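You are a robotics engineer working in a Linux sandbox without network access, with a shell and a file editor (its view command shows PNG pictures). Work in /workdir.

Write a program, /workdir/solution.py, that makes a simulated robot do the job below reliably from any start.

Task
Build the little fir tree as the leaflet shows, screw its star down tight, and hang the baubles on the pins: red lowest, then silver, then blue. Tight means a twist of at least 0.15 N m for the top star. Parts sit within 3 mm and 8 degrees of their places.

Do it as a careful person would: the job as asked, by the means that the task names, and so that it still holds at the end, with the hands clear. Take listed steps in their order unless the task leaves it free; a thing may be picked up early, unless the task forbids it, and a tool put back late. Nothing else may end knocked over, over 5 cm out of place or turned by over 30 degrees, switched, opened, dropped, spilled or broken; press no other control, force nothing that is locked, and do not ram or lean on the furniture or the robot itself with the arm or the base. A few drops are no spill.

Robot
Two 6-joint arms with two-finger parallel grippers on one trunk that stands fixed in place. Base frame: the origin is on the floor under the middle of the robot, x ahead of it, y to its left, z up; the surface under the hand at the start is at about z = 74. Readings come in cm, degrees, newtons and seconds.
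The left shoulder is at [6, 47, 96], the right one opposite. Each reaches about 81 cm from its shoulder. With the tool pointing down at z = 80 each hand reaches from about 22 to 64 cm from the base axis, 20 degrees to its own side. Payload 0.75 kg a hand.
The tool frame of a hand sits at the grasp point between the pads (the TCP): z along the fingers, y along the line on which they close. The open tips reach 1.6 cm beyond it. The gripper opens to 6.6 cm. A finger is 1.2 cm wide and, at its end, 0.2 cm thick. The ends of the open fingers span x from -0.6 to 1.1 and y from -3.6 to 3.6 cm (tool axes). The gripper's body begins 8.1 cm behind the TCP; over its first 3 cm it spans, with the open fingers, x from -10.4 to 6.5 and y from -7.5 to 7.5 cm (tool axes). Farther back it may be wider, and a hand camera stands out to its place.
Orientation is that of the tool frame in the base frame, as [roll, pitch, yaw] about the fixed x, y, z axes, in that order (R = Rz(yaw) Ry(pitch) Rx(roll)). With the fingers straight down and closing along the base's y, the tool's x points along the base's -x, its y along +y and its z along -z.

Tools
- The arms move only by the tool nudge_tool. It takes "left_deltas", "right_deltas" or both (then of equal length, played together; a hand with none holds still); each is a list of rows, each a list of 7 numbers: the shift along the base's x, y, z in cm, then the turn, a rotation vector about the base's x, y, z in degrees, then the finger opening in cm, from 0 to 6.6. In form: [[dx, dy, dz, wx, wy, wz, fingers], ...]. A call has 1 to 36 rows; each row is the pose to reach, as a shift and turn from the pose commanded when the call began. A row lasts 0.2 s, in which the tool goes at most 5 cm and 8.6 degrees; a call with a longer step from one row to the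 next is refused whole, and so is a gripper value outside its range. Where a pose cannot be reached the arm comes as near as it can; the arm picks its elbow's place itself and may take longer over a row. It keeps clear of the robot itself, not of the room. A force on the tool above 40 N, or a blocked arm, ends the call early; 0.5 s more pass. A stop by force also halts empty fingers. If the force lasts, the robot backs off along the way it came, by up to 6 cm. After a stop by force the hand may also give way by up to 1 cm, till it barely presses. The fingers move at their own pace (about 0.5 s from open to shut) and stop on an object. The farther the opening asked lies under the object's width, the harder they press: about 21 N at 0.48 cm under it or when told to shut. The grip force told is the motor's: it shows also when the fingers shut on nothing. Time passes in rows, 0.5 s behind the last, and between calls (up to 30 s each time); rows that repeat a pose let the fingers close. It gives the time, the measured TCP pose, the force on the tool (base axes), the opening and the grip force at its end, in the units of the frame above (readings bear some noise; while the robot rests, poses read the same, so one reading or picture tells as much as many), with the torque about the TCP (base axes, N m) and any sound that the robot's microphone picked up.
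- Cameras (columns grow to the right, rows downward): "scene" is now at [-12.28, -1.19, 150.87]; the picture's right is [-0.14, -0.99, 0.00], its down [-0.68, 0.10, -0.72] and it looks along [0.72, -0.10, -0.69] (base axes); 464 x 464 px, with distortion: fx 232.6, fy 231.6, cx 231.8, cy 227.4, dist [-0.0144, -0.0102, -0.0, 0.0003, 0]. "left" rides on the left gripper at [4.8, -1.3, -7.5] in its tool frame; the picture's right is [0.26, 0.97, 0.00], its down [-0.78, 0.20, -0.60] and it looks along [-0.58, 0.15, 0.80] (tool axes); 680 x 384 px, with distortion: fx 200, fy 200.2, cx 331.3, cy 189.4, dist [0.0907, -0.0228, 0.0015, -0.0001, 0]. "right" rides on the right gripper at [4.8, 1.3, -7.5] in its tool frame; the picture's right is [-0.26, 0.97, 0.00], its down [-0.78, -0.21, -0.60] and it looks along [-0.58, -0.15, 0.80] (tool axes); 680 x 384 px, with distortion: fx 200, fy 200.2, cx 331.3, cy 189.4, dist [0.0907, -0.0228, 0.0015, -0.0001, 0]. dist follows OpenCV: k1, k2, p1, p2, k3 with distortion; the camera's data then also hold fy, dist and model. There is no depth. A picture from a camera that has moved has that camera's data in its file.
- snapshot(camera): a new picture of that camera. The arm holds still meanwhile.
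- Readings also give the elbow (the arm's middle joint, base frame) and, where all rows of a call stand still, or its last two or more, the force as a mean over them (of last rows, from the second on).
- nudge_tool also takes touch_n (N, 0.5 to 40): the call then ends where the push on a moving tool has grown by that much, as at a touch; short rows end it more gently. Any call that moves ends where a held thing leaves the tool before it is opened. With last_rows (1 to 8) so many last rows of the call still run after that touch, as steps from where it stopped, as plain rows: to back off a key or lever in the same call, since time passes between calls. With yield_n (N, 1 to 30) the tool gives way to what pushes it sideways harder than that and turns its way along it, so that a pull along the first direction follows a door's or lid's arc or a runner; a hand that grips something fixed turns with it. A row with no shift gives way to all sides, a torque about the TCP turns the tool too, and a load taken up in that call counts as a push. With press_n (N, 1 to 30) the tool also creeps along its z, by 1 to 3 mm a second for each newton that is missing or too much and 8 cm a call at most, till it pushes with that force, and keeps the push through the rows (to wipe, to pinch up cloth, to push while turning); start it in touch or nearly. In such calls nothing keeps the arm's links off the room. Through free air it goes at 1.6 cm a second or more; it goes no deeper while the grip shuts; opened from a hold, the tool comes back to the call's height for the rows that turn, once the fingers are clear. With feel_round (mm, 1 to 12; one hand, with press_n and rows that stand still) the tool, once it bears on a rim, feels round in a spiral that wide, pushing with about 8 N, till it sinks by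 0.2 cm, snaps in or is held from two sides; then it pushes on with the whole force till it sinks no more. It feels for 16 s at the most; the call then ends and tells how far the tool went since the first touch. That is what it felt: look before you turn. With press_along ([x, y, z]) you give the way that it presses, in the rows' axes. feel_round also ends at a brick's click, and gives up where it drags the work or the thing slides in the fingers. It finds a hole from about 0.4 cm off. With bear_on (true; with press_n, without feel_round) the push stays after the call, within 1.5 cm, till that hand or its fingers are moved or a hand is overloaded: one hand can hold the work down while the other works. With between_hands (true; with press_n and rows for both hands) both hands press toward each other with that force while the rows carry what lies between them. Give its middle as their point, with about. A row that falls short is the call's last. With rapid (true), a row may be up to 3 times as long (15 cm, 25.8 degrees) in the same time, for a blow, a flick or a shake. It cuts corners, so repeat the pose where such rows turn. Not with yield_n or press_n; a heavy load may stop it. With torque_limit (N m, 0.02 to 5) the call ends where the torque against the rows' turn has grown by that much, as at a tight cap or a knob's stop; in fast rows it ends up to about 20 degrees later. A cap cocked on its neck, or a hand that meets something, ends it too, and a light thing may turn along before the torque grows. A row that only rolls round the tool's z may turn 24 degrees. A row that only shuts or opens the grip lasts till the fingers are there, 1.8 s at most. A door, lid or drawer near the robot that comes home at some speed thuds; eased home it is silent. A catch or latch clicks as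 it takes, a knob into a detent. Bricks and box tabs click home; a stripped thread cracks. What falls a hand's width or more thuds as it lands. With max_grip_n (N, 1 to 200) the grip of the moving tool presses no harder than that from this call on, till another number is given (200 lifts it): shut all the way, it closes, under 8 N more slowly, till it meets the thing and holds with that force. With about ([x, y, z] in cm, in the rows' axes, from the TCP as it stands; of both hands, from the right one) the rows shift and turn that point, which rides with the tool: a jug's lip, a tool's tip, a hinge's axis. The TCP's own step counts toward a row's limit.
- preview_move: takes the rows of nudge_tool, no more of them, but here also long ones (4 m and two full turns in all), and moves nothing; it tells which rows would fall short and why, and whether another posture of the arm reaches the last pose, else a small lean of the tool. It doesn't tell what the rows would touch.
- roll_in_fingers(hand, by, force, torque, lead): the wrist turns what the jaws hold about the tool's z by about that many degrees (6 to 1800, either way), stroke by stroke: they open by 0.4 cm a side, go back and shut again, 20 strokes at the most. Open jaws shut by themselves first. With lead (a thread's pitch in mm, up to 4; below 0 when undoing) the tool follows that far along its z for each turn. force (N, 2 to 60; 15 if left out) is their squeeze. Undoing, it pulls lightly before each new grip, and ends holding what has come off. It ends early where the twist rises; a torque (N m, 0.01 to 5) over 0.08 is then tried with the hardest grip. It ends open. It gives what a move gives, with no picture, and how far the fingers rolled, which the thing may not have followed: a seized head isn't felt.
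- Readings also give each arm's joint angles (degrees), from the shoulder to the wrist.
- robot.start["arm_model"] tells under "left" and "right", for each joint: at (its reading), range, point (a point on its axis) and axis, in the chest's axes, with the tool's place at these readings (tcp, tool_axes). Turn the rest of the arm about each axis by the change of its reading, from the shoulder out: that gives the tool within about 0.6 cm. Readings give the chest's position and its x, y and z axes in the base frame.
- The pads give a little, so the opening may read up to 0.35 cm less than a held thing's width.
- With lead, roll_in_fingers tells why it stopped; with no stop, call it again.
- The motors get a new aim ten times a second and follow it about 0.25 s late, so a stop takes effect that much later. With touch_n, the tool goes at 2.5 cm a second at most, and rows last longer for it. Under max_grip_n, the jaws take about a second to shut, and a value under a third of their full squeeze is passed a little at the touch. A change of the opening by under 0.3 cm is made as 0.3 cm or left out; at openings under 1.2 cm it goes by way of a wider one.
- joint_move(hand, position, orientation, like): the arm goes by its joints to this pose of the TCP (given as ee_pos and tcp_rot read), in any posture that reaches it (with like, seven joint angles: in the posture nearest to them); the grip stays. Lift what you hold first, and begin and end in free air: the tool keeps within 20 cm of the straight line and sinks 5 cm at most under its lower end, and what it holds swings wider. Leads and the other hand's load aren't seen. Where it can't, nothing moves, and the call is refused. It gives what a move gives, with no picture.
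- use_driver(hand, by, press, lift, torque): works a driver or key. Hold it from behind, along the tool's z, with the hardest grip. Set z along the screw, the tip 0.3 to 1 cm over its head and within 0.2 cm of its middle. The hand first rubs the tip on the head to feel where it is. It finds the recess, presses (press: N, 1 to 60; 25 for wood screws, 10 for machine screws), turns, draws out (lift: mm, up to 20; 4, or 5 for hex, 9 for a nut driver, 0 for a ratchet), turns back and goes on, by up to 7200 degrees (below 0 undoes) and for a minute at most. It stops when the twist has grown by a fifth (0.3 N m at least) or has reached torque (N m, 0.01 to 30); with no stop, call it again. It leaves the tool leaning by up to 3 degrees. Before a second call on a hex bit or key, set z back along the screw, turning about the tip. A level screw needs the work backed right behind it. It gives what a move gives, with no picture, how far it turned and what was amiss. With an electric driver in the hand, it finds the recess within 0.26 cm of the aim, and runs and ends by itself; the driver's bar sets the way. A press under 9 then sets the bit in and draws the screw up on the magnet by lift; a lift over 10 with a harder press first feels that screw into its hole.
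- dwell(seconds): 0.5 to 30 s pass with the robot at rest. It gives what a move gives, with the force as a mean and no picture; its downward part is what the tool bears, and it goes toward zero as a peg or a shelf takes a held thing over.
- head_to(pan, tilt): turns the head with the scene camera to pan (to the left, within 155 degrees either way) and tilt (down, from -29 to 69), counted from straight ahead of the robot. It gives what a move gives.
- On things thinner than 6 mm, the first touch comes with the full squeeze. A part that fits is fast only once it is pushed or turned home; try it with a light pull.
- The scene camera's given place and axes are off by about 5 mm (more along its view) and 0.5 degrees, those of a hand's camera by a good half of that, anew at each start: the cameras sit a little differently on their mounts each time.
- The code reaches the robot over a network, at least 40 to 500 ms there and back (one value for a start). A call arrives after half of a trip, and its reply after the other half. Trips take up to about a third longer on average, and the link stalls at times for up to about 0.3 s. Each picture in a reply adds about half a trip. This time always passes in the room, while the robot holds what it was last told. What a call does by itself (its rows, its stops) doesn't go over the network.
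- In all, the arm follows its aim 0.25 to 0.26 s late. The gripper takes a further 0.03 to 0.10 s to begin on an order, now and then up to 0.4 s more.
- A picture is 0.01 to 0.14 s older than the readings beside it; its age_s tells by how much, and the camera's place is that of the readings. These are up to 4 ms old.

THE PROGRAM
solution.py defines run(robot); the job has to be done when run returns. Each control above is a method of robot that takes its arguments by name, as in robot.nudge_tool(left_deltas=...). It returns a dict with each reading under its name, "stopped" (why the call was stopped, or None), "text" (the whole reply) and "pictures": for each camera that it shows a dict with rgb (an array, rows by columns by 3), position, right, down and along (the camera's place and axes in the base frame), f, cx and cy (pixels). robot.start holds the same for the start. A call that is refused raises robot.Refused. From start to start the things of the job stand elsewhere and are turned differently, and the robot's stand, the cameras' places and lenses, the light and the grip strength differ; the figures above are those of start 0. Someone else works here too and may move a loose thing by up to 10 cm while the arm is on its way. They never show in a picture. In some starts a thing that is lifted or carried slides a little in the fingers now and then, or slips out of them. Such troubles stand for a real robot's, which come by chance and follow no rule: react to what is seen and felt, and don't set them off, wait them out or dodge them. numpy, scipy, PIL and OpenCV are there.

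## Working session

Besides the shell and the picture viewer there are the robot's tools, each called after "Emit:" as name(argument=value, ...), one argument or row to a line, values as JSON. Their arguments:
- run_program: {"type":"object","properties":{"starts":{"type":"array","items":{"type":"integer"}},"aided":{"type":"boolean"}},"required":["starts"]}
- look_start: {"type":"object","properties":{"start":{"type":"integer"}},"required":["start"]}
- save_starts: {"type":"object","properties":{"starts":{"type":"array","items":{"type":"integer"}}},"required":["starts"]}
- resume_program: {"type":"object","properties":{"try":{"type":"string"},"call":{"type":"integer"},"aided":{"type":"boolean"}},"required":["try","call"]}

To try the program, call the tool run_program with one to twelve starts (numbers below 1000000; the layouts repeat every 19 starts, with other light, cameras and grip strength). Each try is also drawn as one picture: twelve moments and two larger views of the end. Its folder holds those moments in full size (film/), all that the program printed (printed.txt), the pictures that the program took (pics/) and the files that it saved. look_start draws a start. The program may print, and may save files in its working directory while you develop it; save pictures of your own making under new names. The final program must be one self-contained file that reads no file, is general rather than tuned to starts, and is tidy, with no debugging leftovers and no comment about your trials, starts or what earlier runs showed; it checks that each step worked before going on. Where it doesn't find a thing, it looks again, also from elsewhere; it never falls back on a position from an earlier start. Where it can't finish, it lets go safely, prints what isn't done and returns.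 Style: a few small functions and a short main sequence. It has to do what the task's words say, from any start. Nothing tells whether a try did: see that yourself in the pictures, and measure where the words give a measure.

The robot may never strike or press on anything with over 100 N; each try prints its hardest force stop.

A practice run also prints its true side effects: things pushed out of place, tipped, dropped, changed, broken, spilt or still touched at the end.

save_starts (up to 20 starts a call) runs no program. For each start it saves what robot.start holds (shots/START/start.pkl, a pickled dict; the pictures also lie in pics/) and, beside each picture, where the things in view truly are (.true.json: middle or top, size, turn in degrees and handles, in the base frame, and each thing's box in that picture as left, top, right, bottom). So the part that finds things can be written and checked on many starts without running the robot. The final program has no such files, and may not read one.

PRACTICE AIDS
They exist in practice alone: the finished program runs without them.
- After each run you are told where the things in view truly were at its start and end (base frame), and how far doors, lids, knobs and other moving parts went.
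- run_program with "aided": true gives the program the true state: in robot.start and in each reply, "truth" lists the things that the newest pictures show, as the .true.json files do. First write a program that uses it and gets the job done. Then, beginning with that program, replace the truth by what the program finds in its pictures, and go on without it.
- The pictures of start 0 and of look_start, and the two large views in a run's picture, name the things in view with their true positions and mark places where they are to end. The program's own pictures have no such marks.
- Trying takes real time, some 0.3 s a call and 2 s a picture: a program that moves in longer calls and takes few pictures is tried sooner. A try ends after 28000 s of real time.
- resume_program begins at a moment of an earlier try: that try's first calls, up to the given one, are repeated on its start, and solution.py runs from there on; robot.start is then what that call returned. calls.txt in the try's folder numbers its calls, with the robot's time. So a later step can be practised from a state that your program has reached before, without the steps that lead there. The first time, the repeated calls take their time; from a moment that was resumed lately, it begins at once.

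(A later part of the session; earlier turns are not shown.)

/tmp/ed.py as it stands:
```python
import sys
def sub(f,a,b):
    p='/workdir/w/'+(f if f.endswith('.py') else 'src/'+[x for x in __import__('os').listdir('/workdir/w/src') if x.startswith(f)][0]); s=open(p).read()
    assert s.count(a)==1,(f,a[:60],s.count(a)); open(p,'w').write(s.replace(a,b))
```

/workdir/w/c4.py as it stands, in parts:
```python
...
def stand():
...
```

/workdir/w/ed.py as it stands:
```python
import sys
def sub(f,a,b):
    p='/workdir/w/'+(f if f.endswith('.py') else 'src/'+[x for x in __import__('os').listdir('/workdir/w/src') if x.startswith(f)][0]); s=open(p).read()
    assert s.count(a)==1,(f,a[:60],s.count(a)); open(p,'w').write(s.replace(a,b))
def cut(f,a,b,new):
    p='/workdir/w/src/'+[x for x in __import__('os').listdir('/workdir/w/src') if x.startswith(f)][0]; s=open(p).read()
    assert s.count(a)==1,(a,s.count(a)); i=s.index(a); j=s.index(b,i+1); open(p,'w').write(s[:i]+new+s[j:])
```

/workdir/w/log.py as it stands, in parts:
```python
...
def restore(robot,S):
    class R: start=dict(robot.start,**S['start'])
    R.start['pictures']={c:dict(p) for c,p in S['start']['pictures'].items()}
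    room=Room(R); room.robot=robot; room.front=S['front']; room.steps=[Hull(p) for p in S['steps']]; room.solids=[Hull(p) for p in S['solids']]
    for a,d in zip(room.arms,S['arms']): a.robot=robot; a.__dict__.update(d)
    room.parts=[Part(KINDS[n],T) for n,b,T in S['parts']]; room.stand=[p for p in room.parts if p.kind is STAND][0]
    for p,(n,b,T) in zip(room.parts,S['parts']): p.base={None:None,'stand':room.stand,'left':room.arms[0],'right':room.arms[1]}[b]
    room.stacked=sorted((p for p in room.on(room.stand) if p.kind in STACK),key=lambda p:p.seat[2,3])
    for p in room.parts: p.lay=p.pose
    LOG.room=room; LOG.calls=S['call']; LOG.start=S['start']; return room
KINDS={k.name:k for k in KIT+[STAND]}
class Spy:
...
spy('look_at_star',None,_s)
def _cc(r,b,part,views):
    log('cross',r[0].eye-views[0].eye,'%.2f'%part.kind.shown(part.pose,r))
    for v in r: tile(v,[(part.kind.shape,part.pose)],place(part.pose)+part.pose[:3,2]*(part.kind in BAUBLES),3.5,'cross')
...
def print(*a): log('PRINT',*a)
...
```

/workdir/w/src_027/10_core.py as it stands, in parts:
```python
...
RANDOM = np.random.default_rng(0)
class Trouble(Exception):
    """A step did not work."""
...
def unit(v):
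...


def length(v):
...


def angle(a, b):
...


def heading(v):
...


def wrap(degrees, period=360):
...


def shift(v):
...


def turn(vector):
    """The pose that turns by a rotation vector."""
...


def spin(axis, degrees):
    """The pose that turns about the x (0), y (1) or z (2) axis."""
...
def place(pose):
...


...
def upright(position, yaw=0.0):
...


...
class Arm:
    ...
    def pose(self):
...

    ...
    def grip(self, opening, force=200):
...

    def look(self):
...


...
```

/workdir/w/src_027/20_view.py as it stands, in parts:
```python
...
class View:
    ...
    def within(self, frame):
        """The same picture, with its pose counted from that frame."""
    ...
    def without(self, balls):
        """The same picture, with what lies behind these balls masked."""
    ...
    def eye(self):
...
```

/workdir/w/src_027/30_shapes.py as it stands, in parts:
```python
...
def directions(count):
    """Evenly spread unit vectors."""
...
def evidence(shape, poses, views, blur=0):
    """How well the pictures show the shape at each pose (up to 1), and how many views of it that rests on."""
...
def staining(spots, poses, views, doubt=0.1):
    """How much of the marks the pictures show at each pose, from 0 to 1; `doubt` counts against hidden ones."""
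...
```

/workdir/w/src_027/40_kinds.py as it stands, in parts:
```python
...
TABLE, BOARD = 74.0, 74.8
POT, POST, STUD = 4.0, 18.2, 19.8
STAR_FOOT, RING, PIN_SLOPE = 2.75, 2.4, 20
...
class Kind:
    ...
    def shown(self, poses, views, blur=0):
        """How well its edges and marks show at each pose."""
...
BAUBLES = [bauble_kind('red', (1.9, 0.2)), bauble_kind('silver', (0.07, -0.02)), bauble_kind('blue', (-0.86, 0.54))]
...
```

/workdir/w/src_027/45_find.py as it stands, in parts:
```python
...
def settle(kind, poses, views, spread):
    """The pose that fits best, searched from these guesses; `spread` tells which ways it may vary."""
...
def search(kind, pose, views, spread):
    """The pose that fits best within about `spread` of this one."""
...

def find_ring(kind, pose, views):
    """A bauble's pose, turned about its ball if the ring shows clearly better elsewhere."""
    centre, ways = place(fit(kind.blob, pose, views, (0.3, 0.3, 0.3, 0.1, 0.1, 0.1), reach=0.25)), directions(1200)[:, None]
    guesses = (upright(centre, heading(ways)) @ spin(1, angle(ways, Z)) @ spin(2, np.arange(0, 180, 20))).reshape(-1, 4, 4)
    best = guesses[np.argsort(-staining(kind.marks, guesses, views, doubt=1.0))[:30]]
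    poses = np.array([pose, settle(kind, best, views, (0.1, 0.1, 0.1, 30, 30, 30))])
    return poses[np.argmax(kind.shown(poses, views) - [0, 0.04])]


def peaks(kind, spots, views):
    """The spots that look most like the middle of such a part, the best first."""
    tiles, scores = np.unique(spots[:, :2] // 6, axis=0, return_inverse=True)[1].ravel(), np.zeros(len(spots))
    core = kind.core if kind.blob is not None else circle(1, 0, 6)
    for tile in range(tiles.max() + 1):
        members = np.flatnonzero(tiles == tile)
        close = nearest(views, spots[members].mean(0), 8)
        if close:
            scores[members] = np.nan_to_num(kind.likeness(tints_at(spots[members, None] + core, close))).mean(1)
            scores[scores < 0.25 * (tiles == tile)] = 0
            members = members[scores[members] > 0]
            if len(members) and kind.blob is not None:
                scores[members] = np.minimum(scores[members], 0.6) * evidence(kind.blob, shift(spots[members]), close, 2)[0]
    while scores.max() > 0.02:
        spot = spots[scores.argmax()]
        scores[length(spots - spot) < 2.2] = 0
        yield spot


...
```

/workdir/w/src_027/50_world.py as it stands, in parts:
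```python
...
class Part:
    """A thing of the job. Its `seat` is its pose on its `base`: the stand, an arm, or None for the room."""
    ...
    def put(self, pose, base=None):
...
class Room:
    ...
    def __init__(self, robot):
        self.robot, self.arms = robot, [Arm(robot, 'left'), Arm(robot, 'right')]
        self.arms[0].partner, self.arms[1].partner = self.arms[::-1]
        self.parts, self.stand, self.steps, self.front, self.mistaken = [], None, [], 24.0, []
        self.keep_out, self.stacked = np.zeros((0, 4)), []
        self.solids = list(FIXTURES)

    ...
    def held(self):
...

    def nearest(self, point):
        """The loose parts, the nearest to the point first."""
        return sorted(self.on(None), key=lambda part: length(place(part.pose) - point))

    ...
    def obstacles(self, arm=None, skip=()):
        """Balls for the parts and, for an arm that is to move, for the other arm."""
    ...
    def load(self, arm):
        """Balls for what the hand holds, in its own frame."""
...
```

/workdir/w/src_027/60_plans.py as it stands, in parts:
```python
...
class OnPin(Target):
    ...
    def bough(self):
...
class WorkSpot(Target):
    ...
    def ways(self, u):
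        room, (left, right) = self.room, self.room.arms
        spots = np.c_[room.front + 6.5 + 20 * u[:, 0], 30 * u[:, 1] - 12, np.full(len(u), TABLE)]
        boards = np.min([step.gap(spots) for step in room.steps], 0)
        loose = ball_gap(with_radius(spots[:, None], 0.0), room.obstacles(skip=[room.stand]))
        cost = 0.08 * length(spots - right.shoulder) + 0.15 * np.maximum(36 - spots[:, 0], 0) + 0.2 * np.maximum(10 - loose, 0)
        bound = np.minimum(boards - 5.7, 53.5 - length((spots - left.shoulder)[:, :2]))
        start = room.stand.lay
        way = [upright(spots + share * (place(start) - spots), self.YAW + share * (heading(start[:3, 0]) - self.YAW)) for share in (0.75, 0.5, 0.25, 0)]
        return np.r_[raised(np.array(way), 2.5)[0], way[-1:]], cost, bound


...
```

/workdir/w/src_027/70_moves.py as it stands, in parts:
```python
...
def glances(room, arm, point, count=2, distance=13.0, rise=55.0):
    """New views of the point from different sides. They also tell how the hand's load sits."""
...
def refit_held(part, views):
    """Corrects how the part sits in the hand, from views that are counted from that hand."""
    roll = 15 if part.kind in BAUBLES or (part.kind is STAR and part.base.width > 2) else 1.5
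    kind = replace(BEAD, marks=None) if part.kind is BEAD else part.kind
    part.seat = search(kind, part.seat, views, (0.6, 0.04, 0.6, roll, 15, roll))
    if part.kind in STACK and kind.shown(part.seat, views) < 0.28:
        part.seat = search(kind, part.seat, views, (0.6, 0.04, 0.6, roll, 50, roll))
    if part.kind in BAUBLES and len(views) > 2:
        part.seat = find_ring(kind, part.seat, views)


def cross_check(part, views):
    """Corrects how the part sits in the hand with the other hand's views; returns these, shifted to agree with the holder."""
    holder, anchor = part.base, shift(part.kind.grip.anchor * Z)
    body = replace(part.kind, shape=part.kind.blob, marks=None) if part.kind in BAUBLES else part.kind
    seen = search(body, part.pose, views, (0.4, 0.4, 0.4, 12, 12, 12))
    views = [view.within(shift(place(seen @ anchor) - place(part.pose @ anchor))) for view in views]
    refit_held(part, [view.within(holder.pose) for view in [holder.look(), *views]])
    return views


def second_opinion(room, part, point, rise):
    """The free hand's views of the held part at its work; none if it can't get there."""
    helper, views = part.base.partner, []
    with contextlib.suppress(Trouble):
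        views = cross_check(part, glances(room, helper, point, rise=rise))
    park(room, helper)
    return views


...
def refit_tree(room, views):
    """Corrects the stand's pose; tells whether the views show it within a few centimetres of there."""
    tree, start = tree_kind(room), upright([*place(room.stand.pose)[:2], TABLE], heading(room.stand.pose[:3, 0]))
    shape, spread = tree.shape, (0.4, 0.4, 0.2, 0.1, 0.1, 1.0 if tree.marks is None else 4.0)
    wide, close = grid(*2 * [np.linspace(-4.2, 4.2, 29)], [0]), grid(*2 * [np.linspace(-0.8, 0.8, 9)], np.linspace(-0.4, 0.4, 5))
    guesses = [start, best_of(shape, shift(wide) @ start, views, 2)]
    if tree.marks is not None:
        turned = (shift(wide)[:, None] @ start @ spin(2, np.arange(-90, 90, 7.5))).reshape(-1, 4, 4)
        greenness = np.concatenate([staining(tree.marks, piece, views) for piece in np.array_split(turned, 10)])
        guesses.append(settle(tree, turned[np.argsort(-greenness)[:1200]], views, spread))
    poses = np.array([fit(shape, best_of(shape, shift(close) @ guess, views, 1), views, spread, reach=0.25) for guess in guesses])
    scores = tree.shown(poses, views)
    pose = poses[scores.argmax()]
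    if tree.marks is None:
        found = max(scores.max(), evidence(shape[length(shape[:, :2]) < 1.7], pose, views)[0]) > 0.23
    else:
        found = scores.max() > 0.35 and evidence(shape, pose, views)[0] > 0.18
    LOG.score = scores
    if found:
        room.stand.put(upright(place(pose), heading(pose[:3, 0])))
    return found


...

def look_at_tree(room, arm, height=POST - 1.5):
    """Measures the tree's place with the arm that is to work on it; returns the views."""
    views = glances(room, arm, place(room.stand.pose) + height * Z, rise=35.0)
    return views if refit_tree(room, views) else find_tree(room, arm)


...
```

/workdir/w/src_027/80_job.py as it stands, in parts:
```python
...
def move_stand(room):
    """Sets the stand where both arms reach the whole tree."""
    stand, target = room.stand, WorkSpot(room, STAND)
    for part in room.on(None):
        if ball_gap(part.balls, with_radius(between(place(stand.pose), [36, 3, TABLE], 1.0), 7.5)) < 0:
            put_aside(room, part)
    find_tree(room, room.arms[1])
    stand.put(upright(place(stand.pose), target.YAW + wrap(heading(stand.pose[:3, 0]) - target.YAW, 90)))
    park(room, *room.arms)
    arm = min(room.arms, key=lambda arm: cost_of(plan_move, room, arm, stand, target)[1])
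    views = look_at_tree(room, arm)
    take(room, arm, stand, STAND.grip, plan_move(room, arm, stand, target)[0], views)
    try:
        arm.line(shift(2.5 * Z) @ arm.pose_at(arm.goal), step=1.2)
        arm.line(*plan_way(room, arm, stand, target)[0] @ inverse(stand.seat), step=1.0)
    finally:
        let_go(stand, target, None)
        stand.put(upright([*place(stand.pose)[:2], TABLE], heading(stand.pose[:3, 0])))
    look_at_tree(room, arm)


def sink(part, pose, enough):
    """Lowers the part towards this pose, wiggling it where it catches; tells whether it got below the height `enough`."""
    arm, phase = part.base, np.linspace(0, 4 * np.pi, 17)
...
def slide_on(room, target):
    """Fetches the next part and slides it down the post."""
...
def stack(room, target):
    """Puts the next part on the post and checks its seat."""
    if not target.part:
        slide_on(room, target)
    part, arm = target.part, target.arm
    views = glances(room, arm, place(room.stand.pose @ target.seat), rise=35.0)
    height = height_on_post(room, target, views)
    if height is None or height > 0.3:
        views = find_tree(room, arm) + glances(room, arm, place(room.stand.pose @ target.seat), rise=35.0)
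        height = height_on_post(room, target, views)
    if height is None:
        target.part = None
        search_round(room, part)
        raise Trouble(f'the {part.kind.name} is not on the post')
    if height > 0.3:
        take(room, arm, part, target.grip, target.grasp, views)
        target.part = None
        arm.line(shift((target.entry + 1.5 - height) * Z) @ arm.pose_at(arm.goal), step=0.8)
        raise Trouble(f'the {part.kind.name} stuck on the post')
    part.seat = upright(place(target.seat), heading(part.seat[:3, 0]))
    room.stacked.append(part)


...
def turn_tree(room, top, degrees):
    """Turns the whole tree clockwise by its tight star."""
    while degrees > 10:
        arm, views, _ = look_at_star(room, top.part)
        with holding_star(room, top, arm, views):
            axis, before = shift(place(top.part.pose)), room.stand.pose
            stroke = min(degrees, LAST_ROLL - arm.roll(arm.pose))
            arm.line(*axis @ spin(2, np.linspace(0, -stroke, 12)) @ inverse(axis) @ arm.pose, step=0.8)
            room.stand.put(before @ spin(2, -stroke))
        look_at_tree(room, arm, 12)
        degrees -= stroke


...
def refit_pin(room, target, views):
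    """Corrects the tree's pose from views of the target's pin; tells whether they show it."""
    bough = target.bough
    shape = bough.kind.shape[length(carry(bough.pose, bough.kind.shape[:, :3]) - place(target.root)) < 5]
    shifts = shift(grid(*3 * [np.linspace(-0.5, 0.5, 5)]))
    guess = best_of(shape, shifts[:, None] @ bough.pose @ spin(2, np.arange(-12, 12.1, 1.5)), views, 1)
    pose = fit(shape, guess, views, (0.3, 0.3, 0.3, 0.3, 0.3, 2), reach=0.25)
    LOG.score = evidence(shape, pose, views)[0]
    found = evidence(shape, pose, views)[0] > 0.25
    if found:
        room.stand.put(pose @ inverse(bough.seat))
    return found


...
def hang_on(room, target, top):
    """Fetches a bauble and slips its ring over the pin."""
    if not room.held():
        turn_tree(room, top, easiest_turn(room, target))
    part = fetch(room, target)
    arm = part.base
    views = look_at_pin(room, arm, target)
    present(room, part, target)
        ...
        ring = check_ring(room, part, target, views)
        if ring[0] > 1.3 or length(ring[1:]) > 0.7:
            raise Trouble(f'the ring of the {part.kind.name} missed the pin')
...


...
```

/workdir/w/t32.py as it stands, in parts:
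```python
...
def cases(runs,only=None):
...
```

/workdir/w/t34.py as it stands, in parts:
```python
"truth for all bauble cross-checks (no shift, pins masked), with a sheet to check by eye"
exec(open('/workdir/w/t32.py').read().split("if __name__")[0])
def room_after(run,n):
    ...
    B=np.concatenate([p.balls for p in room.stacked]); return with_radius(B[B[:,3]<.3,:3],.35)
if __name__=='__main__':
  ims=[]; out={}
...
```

View /workdir/w/r1.png

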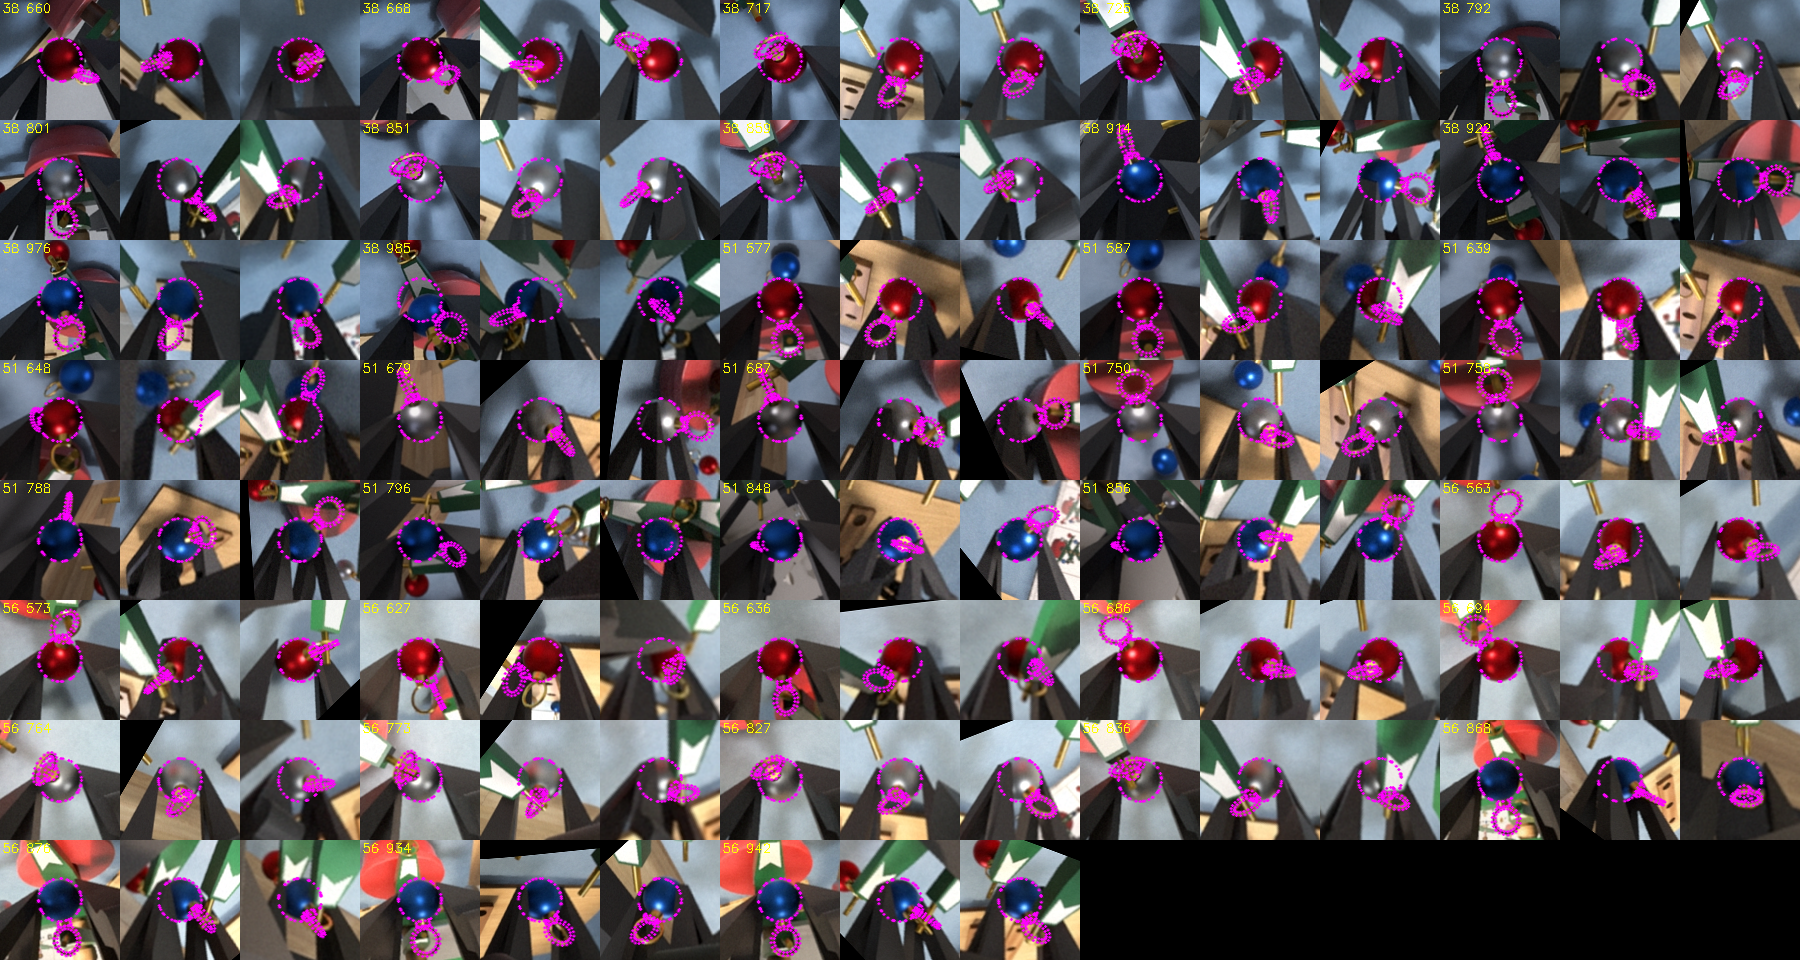

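View /workdir/w/r2.png

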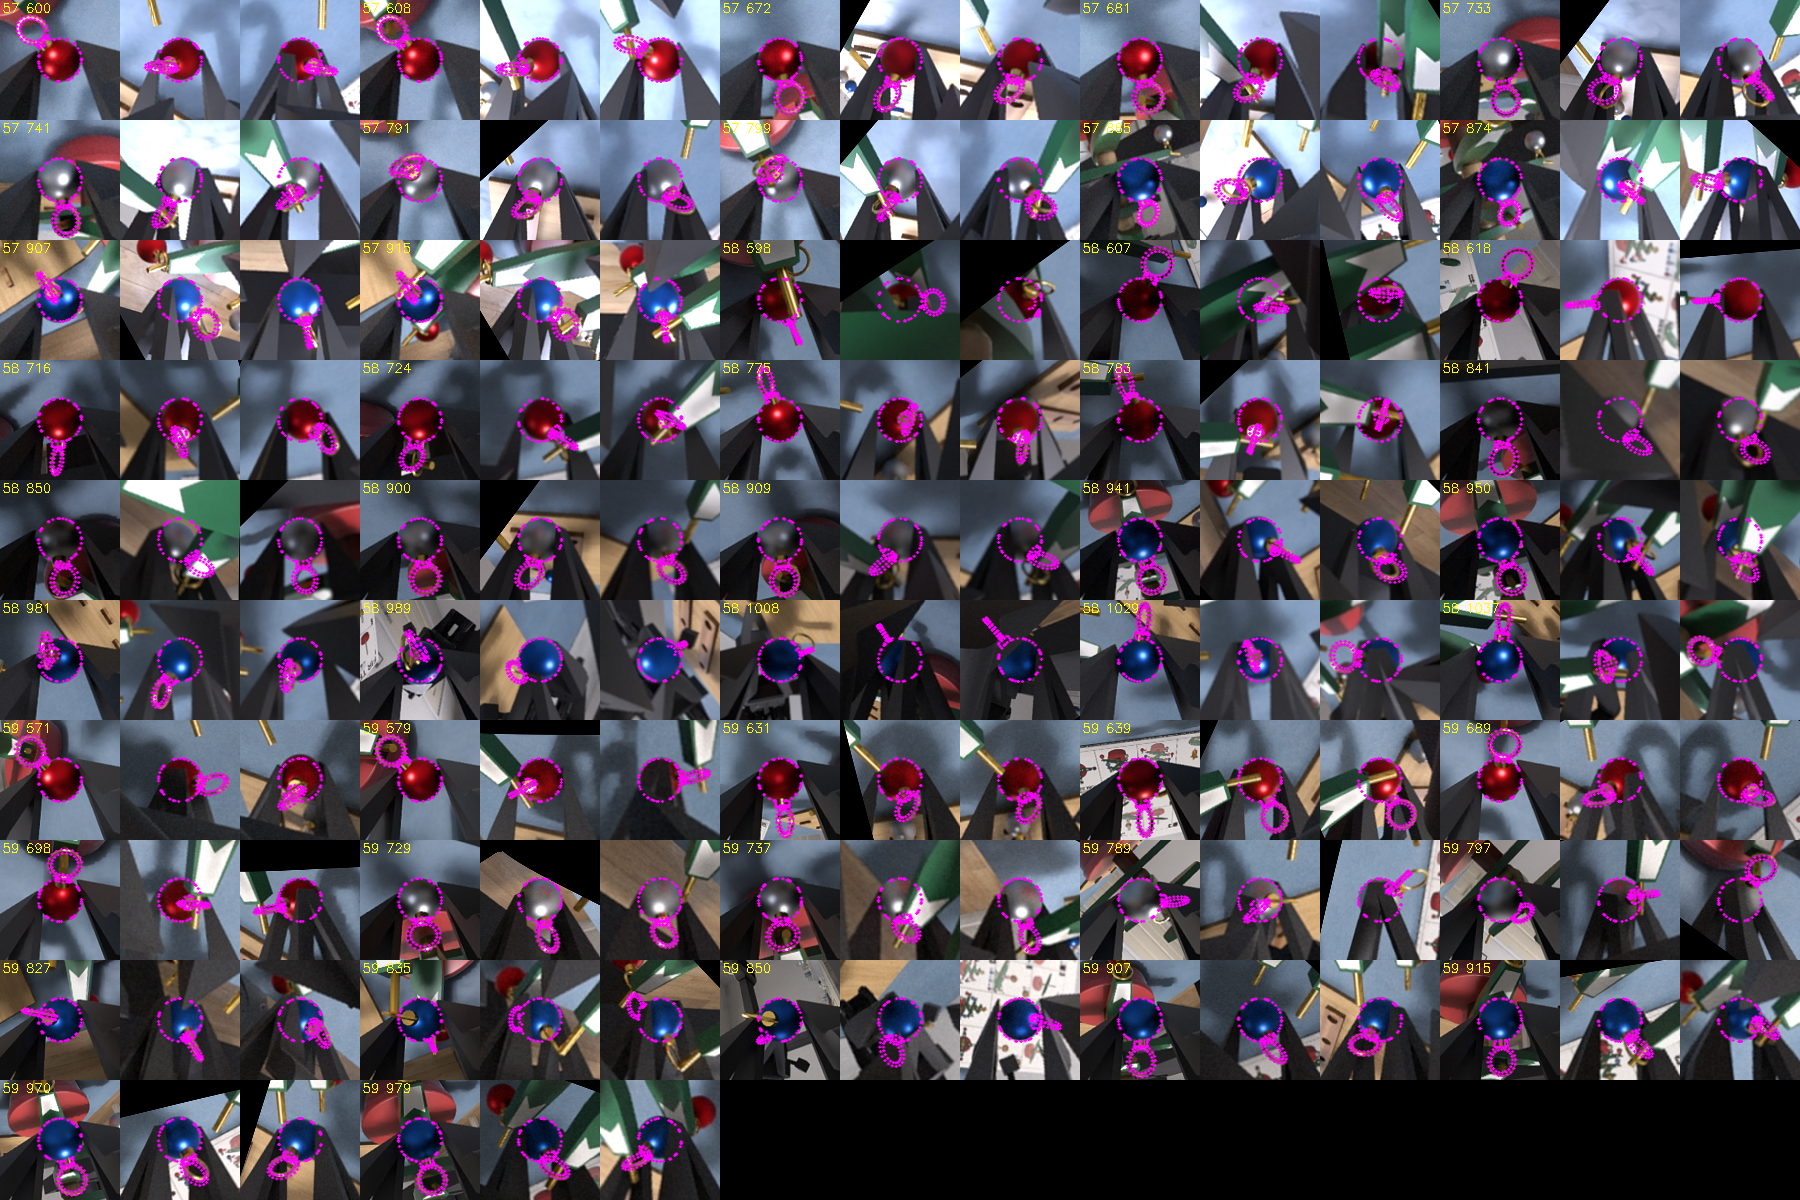

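```bash
cd /workdir/w; python - <<'E'
from ed import *
cut('45','def find_ring','def peaks','''def find_ring(kind, pose, views):
    """A bauble's pose, turned about its ball if the ring doesn't show where it should but clearly does elsewhere."""
    before = staining(kind.marks, pose, views, doubt=1.0)
    if before > 0.3:
        return pose
    ways = directions(1200)[:, None]
    guesses = (upright(place(pose), heading(ways)) @ spin(1, angle(ways, Z)) @ spin(2, np.arange(0, 180, 20))).reshape(-1, 4, 4)
    best = guesses[np.argsort(-staining(kind.marks, guesses, views, doubt=1.0))[:30]]
    other = settle(kind, best, views, (0.1, 0.04, 0.1, 10, 10, 10))
    return other if staining(kind.marks, other, views, doubt=1.0) > max(before + 0.18, 0.36) else pose


''')
sub('70','''    if part.kind in BAUBLES and len(views) > 2:
        part.seat = find_ring(kind, part.seat, views)
''','')
cut('70','def cross_check','def second_opinion','''def cross_check(room, part, views):
    """Corrects how the part sits in the hand with the other hand's views; returns these, made to agree with the holder."""
    holder, anchor = part.base, shift(part.kind.grip.anchor * Z)
    if part.kind not in BAUBLES:
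        seen = search(part.kind, part.pose, views, (0.4, 0.4, 0.4, 12, 12, 12))
        views = [view.within(shift(place(seen @ anchor) - place(part.pose @ anchor))) for view in views]
    both = [holder.look(), *views]
    refit_held(part, [view.within(holder.pose) for view in both])
    if part.kind in BAUBLES:
        pins = [[*ball_[:3], 0.35] for bough in room.stacked for ball_ in bough.balls if ball_[3] < 0.3]
        part.seat = find_ring(part.kind, part.seat, [view.without(np.array(pins)).within(holder.pose) for view in both])
    return views


''')
sub('70','cross_check(part, glances(','cross_check(room, part, glances(')
sub('70','    cross_check(part, views)\n','    cross_check(room, part, views)\n')
sub('log.py','def _cc(r,b,part,views)','def _cc(r,b,room,part,views)')
E
cat > t35.py <<'E'
exec(open('/workdir/w/t34.py').read().split("if __name__=='__main__':")[0].replace('"if __name__"','"if "+"__name__"'))
T={}
for k in (1,2): T.update(pickle.load(open(f'/workdir/w/truth_rings{k}.pkl','rb')))
for s,a,b in ((38,985,976),(51,648,639),(51,796,788),(38,660,668),(59,789,797),(58,989,981),(59,835,827)): T[f'027_start{s}',a]=T[f'027_start{s}',b]
for run,n,kind,H,own,V,sh in cases(sys.argv[1:]):
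    room=room_after(run,n); best=T[run,n]; res=[]
    for a in (3,12,25,50,100):
        p=Part(kind,np.eye(4)); p.base=H; p.seat=shift(unit(place(H.mount))*RANDOM.normal()*.25*[1,0,1])@best@turn(a*unit(RANDOM.normal(size=3)))
        S=cross_check(room,p,V); res.append((staining(kind.marks,p.pose,[own]+S,1.),p.seat))
    print(run[-2:],n,kind.name[:4],*[f'{s:.2f}/{length(place(P@shift(RING*Z))-place(best@shift(RING*Z))):.1f}/{abs(wrap(angle(P[:3,0],best[:3,0]),180)):2.0f}' for s,P in res],sep='  ',flush=True)
E
export OMP_NUM_THREADS=1 OPENBLAS_NUM_THREADS=1; time (python t35.py 027_start38 027_start51 027_start56 > /tmp/a1 & python t35.py 027_start57 027_start58 027_start59 > /tmp/a2; wait); paste /tmp/a1 /tmp/a2
```

```text
38  660  red   0.23/0.1/ 1  0.24/0.1/ 2  0.25/0.1/ 3  0.12/0.5/49  0.18/1.1/88	57  600  red   0.51/0.0/ 1  0.51/0.0/ 1  0.46/0.4/12  0.32/0.7/45  0.51/0.0/ 1
38  668  red   0.55/0.0/ 2  0.53/0.1/ 5  0.49/0.1/ 2  0.37/0.0/24  0.36/0.2/56	57  608  red   0.44/0.1/ 2  0.42/0.1/ 3  0.45/0.1/ 4  0.35/0.4/52  0.45/0.1/ 1
38  717  red   0.63/0.2/ 7  0.63/0.2/ 7  0.61/0.1/ 4  0.48/0.2/17  0.48/0.3/ 5	57  672  red   0.49/0.0/ 3  0.46/0.0/10  0.51/0.0/ 3  0.49/0.1/16  0.51/0.1/16
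38  725  red   0.54/0.1/ 1  0.54/0.1/ 1  0.53/0.1/ 3  0.54/0.1/ 1  0.53/0.1/ 5	57  681  red   0.48/0.1/ 8  0.47/0.0/16  0.45/0.0/17  0.46/0.0/17  0.47/0.0/11
38  792  silv  0.50/0.0/ 5  0.50/0.0/ 4  0.52/0.0/14  0.55/0.1/38  0.52/0.2/ 7	57  733  silv  0.33/0.0/ 2  0.33/0.1/10  0.34/0.1/27  0.35/0.3/ 8  0.05/2.6/59
38  801  silv  0.42/0.0/ 3  0.38/0.2/ 8  0.41/0.1/10  0.42/0.0/33  0.41/0.2/ 5	57  741  silv  0.50/0.0/ 6  0.52/0.2/ 4  0.51/0.2/ 4  0.43/0.1/13  0.26/2.6/80
38  851  silv  0.57/0.0/ 1  0.56/0.0/ 1  0.57/0.0/ 1  0.56/0.0/ 1  0.56/0.0/ 1	57  791  silv  0.49/0.2/ 3  0.49/0.1/ 3  0.46/0.0/ 1  0.48/0.2/ 4  0.48/0.1/ 3
38  859  silv  0.48/0.2/ 1  0.50/0.3/ 5  0.43/0.1/ 2  0.49/0.1/ 6  0.49/0.2/ 5	57  799  silv  0.43/0.0/ 4  0.50/0.3/22  0.50/0.2/21  0.41/0.0/ 1  0.05/2.4/60
38  914  blue  0.53/0.0/ 1  0.49/0.3/12  0.50/0.3/ 3  0.54/0.3/19  0.54/0.1/ 1	57  865  blue  0.52/0.1/ 2  0.52/0.0/ 1  0.52/0.0/ 2  0.42/0.2/24  0.52/0.2/ 3
38  922  blue  0.42/0.1/ 3  0.34/0.6/ 9  0.42/0.1/ 4  0.37/0.2/22  0.42/0.0/ 6	57  874  blue  0.49/0.0/ 2  0.49/0.1/ 2  0.48/0.1/ 5  0.43/0.4/23  0.48/0.0/ 1
38  976  blue  0.46/0.1/ 2  0.46/0.2/17  0.41/1.1/34  0.50/0.1/17  0.48/0.1/19	57  907  blue  0.50/0.1/ 4  0.47/0.1/14  0.51/0.2/22  0.51/0.2/22  0.47/0.1/14
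38  985  blue  0.34/0.1/ 5  0.34/0.1/ 6  0.34/0.1/ 4  0.14/1.3/33  0.12/3.3/54	57  915  blue  0.55/0.0/ 2  0.51/0.1/ 7  0.46/0.2/ 7  0.53/0.0/ 1  0.53/0.1/ 5
51  577  red   0.41/0.0/ 2  0.41/0.0/ 0  0.41/0.2/11  0.41/0.2/14  0.41/0.0/ 3	58  598  red   0.39/0.1/ 0  0.46/1.0/ 1  0.40/1.1/ 6  0.44/1.0/ 4  0.38/0.1/ 6
51  587  red   0.45/0.0/ 9  0.39/0.0/11  0.44/0.1/17  0.45/0.1/ 1  0.29/4.5/82	58  607  red   0.41/0.0/ 3  0.34/0.9/19  0.41/0.1/ 7  0.09/1.9/34  0.05/4.0/52
51  639  red   0.46/0.0/ 2  0.46/0.0/ 5  0.37/0.1/16  0.43/0.6/16  0.44/0.1/ 8	58  618  red   0.68/0.0/ 1  0.64/0.1/11  0.67/0.0/ 4  0.63/0.1/ 7  0.67/0.0/ 0
51  648  red   0.41/0.1/ 3  0.40/0.2/ 2  0.41/0.1/ 4  0.25/1.8/49  0.18/3.5/69	58  716  red   0.48/0.2/ 2  0.53/0.0/ 1  0.55/0.1/ 1  0.54/0.0/ 1  0.55/0.0/ 1
51  679  silv  0.56/0.1/ 2  0.46/0.1/ 7  0.53/0.1/ 2  0.49/0.1/29  0.43/0.2/14	58  724  red   0.38/0.1/ 1  0.40/0.0/ 7  0.28/1.2/27  0.43/0.5/40  0.03/3.3/78
51  687  silv  0.47/0.1/ 8  0.44/0.0/12  0.52/0.2/ 7  0.45/0.1/ 6  0.47/0.1/ 7	58  775  red   0.50/0.0/ 1  0.41/0.3/ 3  0.50/0.0/ 0  0.41/0.3/ 2  0.40/0.8/23
51  750  silv  0.47/0.0/ 0  0.47/0.0/ 1  0.47/0.1/ 8  0.46/0.0/ 6  0.48/0.0/ 0	58  783  red   0.59/0.0/ 2  0.62/0.1/ 5  0.47/0.3/31  0.47/0.1/ 7  0.62/0.1/ 5
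51  758  silv  0.41/0.0/ 3  0.40/0.0/ 3  0.39/0.1/13  0.38/0.3/33  0.41/0.2/38	58  841  silv  0.43/0.1/ 1  0.46/0.5/ 7  0.41/0.3/11  0.43/0.1/ 3  0.40/0.3/ 6
51  788  blue  0.46/0.1/ 5  0.42/0.2/ 6  0.53/0.1/ 1  0.48/0.1/ 7  0.48/0.1/ 6	58  850  silv  0.37/0.1/ 3  0.25/0.3/15  0.39/0.2/12  0.32/0.4/53  0.05/2.0/48
51  796  blue  0.40/0.1/ 8  0.40/0.1/ 8  0.40/0.1/ 8  0.06/4.0/72  0.25/3.2/68	58  900  silv  0.51/0.0/ 3  0.51/0.1/ 7  0.46/0.3/23  0.38/1.0/25  0.52/0.0/ 2
51  848  blue  0.43/0.0/ 1  0.43/0.0/ 2  0.31/0.1/12  0.43/0.0/ 0  0.42/0.0/ 0	58  909  silv  0.43/0.7/15  0.45/0.3/ 8  0.44/0.9/18  0.39/0.1/ 3  0.41/0.0/ 1
51  856  blue  0.55/0.0/ 3  0.55/0.0/ 3  0.55/0.0/ 2  0.54/0.1/ 2  0.55/0.0/ 4	58  941  blue  0.52/0.0/ 4  0.49/0.1/ 4  0.50/0.0/10  0.47/0.1/16  0.51/0.0/ 1
56  563  red   0.52/0.1/ 2  0.49/0.0/ 1  0.49/0.0/ 2  0.51/0.0/ 0  0.54/0.1/ 2	58  950  blue  0.46/0.5/ 6  0.42/0.2/11  0.40/0.1/ 9  0.45/2.0/71  0.39/2.1/70
56  573  red   0.40/0.3/ 3  0.39/0.1/ 8  0.29/0.2/20  0.40/0.1/19  0.42/0.1/21	58  981  blue  0.49/0.0/ 2  0.46/0.1/ 2  0.48/0.1/ 5  0.41/1.9/25  0.48/0.2/ 1
56  627  red   0.37/0.2/ 1  0.38/0.3/ 1  0.38/0.2/ 1  0.42/1.1/68  0.43/1.3/76	58  989  blue  0.12/0.5/ 1  0.05/1.4/54  0.05/1.2/25  0.05/2.2/56  0.05/4.1/68
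56  636  red   0.33/0.1/ 3  0.36/0.2/20  0.34/0.3/22  0.24/0.3/49  0.05/2.2/49	58  1008  blue  0.21/0.1/ 3  0.05/0.8/ 8  0.17/0.3/22  0.05/0.3/10  0.05/2.4/69
56  686  red   0.55/0.0/ 1  0.55/0.0/ 2  0.55/0.0/ 2  0.38/0.4/39  0.55/0.0/ 1	58  1029  blue  0.65/0.0/ 1  0.65/0.1/ 1  0.65/0.0/ 2  0.53/0.1/10  0.64/0.0/ 0
56  694  red   0.46/0.1/ 6  0.48/0.1/ 7  0.45/0.1/12  0.48/0.1/ 6  0.50/0.2/ 8	58  1037  blue  0.45/0.1/ 4  0.46/0.1/ 4  0.46/0.1/ 5  0.45/0.1/ 4  0.26/1.2/72
56  764  silv  0.45/0.0/ 0  0.45/0.0/ 2  0.45/0.0/ 2  0.46/0.0/ 1  0.45/0.0/ 0	59  571  red   0.55/0.0/ 1  0.55/0.0/ 0  0.55/0.0/ 1  0.55/0.0/ 0  0.51/0.2/11
56  773  silv  0.43/0.1/ 4  0.43/0.1/ 5  0.31/0.8/ 7  0.35/1.4/46  0.42/0.1/ 3	59  579  red   0.52/0.0/ 2  0.52/0.0/ 3  0.50/0.0/ 5  0.51/0.1/22  0.52/0.0/ 3
56  827  silv  0.50/0.1/ 3  0.57/0.1/ 4  0.57/0.0/ 7  0.55/0.0/ 1  0.51/3.2/89	59  631  red   0.60/0.2/ 1  0.67/0.0/ 1  0.68/0.0/ 1  0.31/1.2/52  0.68/0.0/ 0
56  836  silv  0.48/0.1/ 2  0.49/0.1/ 2  0.50/0.1/10  0.49/0.0/ 1  0.43/1.1/88	59  639  red   0.53/0.0/ 0  0.53/0.0/ 0  0.53/0.0/ 1  0.53/0.0/ 1  0.47/0.4/62
56  868  blue  0.46/0.1/ 2  0.51/0.0/ 3  0.54/0.2/27  0.54/0.1/16  0.50/0.0/ 3	59  689  red   0.54/0.0/ 1  0.44/0.1/13  0.54/0.0/ 0  0.54/0.0/ 1  0.54/0.0/ 0
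56  876  blue  0.43/0.0/ 6  0.42/0.1/13  0.42/0.1/ 9  0.45/0.2/49  0.40/0.1/53	59  698  red   0.56/0.0/ 0  0.55/0.0/ 0  0.55/0.0/ 1  0.56/0.0/ 2  0.56/0.0/ 0
56  934  blue  0.43/0.0/ 2  0.42/0.2/ 7  0.40/0.2/ 7  0.40/0.4/17  0.41/0.3/11	59  729  silv  0.62/0.0/ 3  0.61/0.0/ 1  0.62/0.0/ 4  0.62/0.0/ 6  0.62/0.0/ 7
56  942  blue  0.48/0.2/ 3  0.45/0.1/10  0.47/0.0/22  0.44/0.5/16  0.44/0.0/ 9	59  737  silv  0.51/0.1/ 3  0.51/0.1/ 2  0.50/0.1/ 6  0.41/0.7/22  0.49/0.0/ 5
	59  789  silv  0.46/0.1/ 6  0.45/0.2/ 6  0.42/1.1/26  0.40/1.2/37  0.34/0.7/43
	59  797  silv  0.47/0.0/ 3  0.47/0.0/ 5  0.44/0.1/14  0.46/0.1/12  0.43/0.2/17
	59  827  blue  0.42/0.0/ 0  0.38/0.1/ 5  0.32/0.3/ 6  0.40/0.1/ 1  0.42/0.1/ 1
	59  835  blue  0.31/0.2/ 2  0.28/0.2/ 4  0.39/4.4/52  0.05/2.9/27  0.36/4.5/52
	59  850  blue  0.25/0.0/ 2  0.05/1.3/ 3  0.05/1.3/40  0.05/1.2/28  0.05/2.8/85
	59  907  blue  0.56/0.0/ 2  0.56/0.0/ 2  0.51/0.3/31  0.55/0.1/10  0.30/3.2/59
	59  915  blue  0.48/0.2/ 4  0.49/0.2/16  0.50/0.3/ 7  0.48/0.0/ 2  0.49/0.2/ 9
	59  970  blue  0.54/0.0/ 3  0.52/0.0/ 3  0.48/0.1/12  0.50/0.0/12  0.50/0.0/ 7
	59  979  blue  0.53/0.0/ 5  0.53/0.0/ 1  0.53/0.0/ 3  0.53/0.0/ 2  0.53/0.2/16
real	1m57.532s
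user	3m21.105s
sys	0m7.567s
```

```bash
cd /workdir/w; python - <<'E'
from ed import *
sub('80','if ring[0] > 1.3 or length(ring[1:]) > 0.7:','if abs(ring[0] - 0.7) > 0.6 or length(ring[1:]) > 0.7:')
sub('80','found = evidence(shape, pose, views)[0] > 0.25','found = evidence(shape, pose, views)[0] > 0.37')
sub('70','    scores = tree.shown(poses, views)\n','    scores = tree.shown(poses, views) - 0.02 * length(place(poses) - place(start))\n')
sub('70','''def look_at_tree(room, arm, height=POST - 1.5):
    """Measures the tree's place with the arm that is to work on it; returns the views."""
    views = glances(room, arm, place(room.stand.pose) + height * Z, rise=35.0)''','''def look_at_tree(room, arm, height=POST - 1.5, distance=13.0, rise=35.0):
    """Measures the tree's place with the arm that is to work on it; returns the views."""
    views = glances(room, arm, place(room.stand.pose) + height * Z, 2, distance, rise)''')
sub('80','look_at_tree(room, arm, 12)','look_at_tree(room, arm, 13, 20.0, 50.0)')
sub('80','''        stand.put(upright([*place(stand.pose)[:2], TABLE], heading(stand.pose[:3, 0])))
    look_at_tree(room, arm)
''','''        stand.put(upright([*place(stand.pose)[:2], TABLE], heading(stand.pose[:3, 0])))
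    room.spot = place(stand.pose)
    look_at_tree(room, arm)
    if room.stand_astray():
        raise Trouble('the stand is not where it was set')
''')
sub('80','''    if not target.part:
        slide_on(room, target)
''','''    if not target.part:
        if room.stand_astray() and len(room.stacked) < 6 and not room.held():
            with contextlib.suppress(Trouble):
                move_stand(room)
        slide_on(room, target)
''')
sub('50','self.keep_out, self.stacked = np.zeros((0, 4)), []','self.keep_out, self.stacked, self.spot = np.zeros((0, 4)), [], None')
sub('50','''    def nearest(self, point):''','''    def stand_astray(self):
        """Tells whether the stand has left the spot where it was set for the work."""
        return length(place(self.stand.pose) - self.spot) > 2.5

    def nearest(self, point):''')
sub('60','room.obstacles(skip=[room.stand]))','room.obstacles(skip=[room.stand, *room.stacked]))')
sub('log.py',"    for p in room.parts: p.lay=p.pose\n","    for p in room.parts: p.lay=p.pose\n    room.spot=place(room.stand.pose)\n")
E
cd ..; awk '($1>=450 && $1<=545)' runs/027_start38/log.txt | cut -c1-150; python w/tl.py 027_start38:455:522
```

```text
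453 977s refit star True 0.70 [ 29.52 -31.67  75.27] [ 0.04  0.05 -0.04 -3.5   1.88 -0.39]
457 989s closed star right 2.42 [-0.12 -0.01 -0.1 ]
459 990s held star 1 0.56 [-0.17  0.01  0.02 -1.96 -0.67 -0.27]
459 990s handover
465 1005s held star 3 0.51 [ 0.01 -0.02 -0.03 -4.37  1.85 -1.9 ]
465 1005s cross [0.02 0.01 0.2 ] 0.54
469 1013s closed star left 0.74 [ 0.11 -0.31 -0.29]
472 1016s held star 1 0.13 [-0.09  0.   -0.09 -0.15  1.13  0.02]
477 1027s held star 2 0.34 [ 0.04 -0.01  0.47  0.44 10.07  0.02]
477 1027s tree True [0.61 0.61 0.61] [30.66 -0.11 73.87] -29.9 [-0.09 -0.14 -0.06 -0.16]
477 1027s PRINT no room to place the star
478 1032s handover
478 1032s PRINT the star sits badly in the hand
479 1038s handover
479 1038s PRINT the star sits badly in the hand
480 1043s way cost 0.96
482 1050s held star 1 0.14 [-0.09  0.01 -0.17 -0.24  3.45  0.15]
484 1053s let go star left lag [-0.05 -0.04  0.06] f [-3.2  0.7  1.1] 
490 1063s refit star False 0.01 [52.1  47.92 76.53] [0. 0. 0. 0. 0. 0.]
501 1089s found 18 [('star', [51.9, 45.6, 74.9])]
501 1089s PRINT the star is not where it was
505 1098s refit star True 0.69 [51.89 45.63 74.95] [ 0.03 -0.02  0.06  1.36  1.1   0.14]
510 1119s closed star left 2.26 [0.11 0.07 0.08]
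512 1120s held star 1 0.50 [-0.15 -0.    0.11  0.4   0.3   0.77]
512 1120s handover
518 1134s held star 3 0.44 [-0.09  0.   -0.04 -1.77 -1.87  5.39]
518 1134s cross [-0.03  0.   -0.25] 0.64
522 1144s closed star right 0.74 [-0.14  0.13 -0.13]
525 1147s held star 1 0.00 [-0.41 -0.04 -0.32 -0.79 -3.29 -0.27]
530 1162s held star 2 0.00 [ 0.02  0.    0.08 -0.03 -0.2   0.07]
530 1162s tree True [0.58 0.58 0.58] [30.74  0.01 73.89] -30.3 [ 0.08  0.12  0.01 -0.4 ]
530 1162s way cost 0.00
532 1168s held star 1 0.00 [-0.06 -0.01 -0.43  0.35  4.78 -1.59]
532 1168s way cost 0.00
534 1171s held star 1 0.00 [ 0.    0.    0.03 -0.06 -0.14  0.01]
540 1180s held star 3 0.58 [-0.02 -0.   -0.   -0.07  0.2   0.09]
540 1180s cross [0.25 0.24 0.6 ] 0.64
541 1186s tree True [0.56 0.56 0.56] [30.97  0.13 74.45] -29.9 [0.23 0.12 0.56 0.37]
545 1205s let go star right lag [-0.02  0.    0.01] f [-0.2  1.1 -1.1] 
14
```

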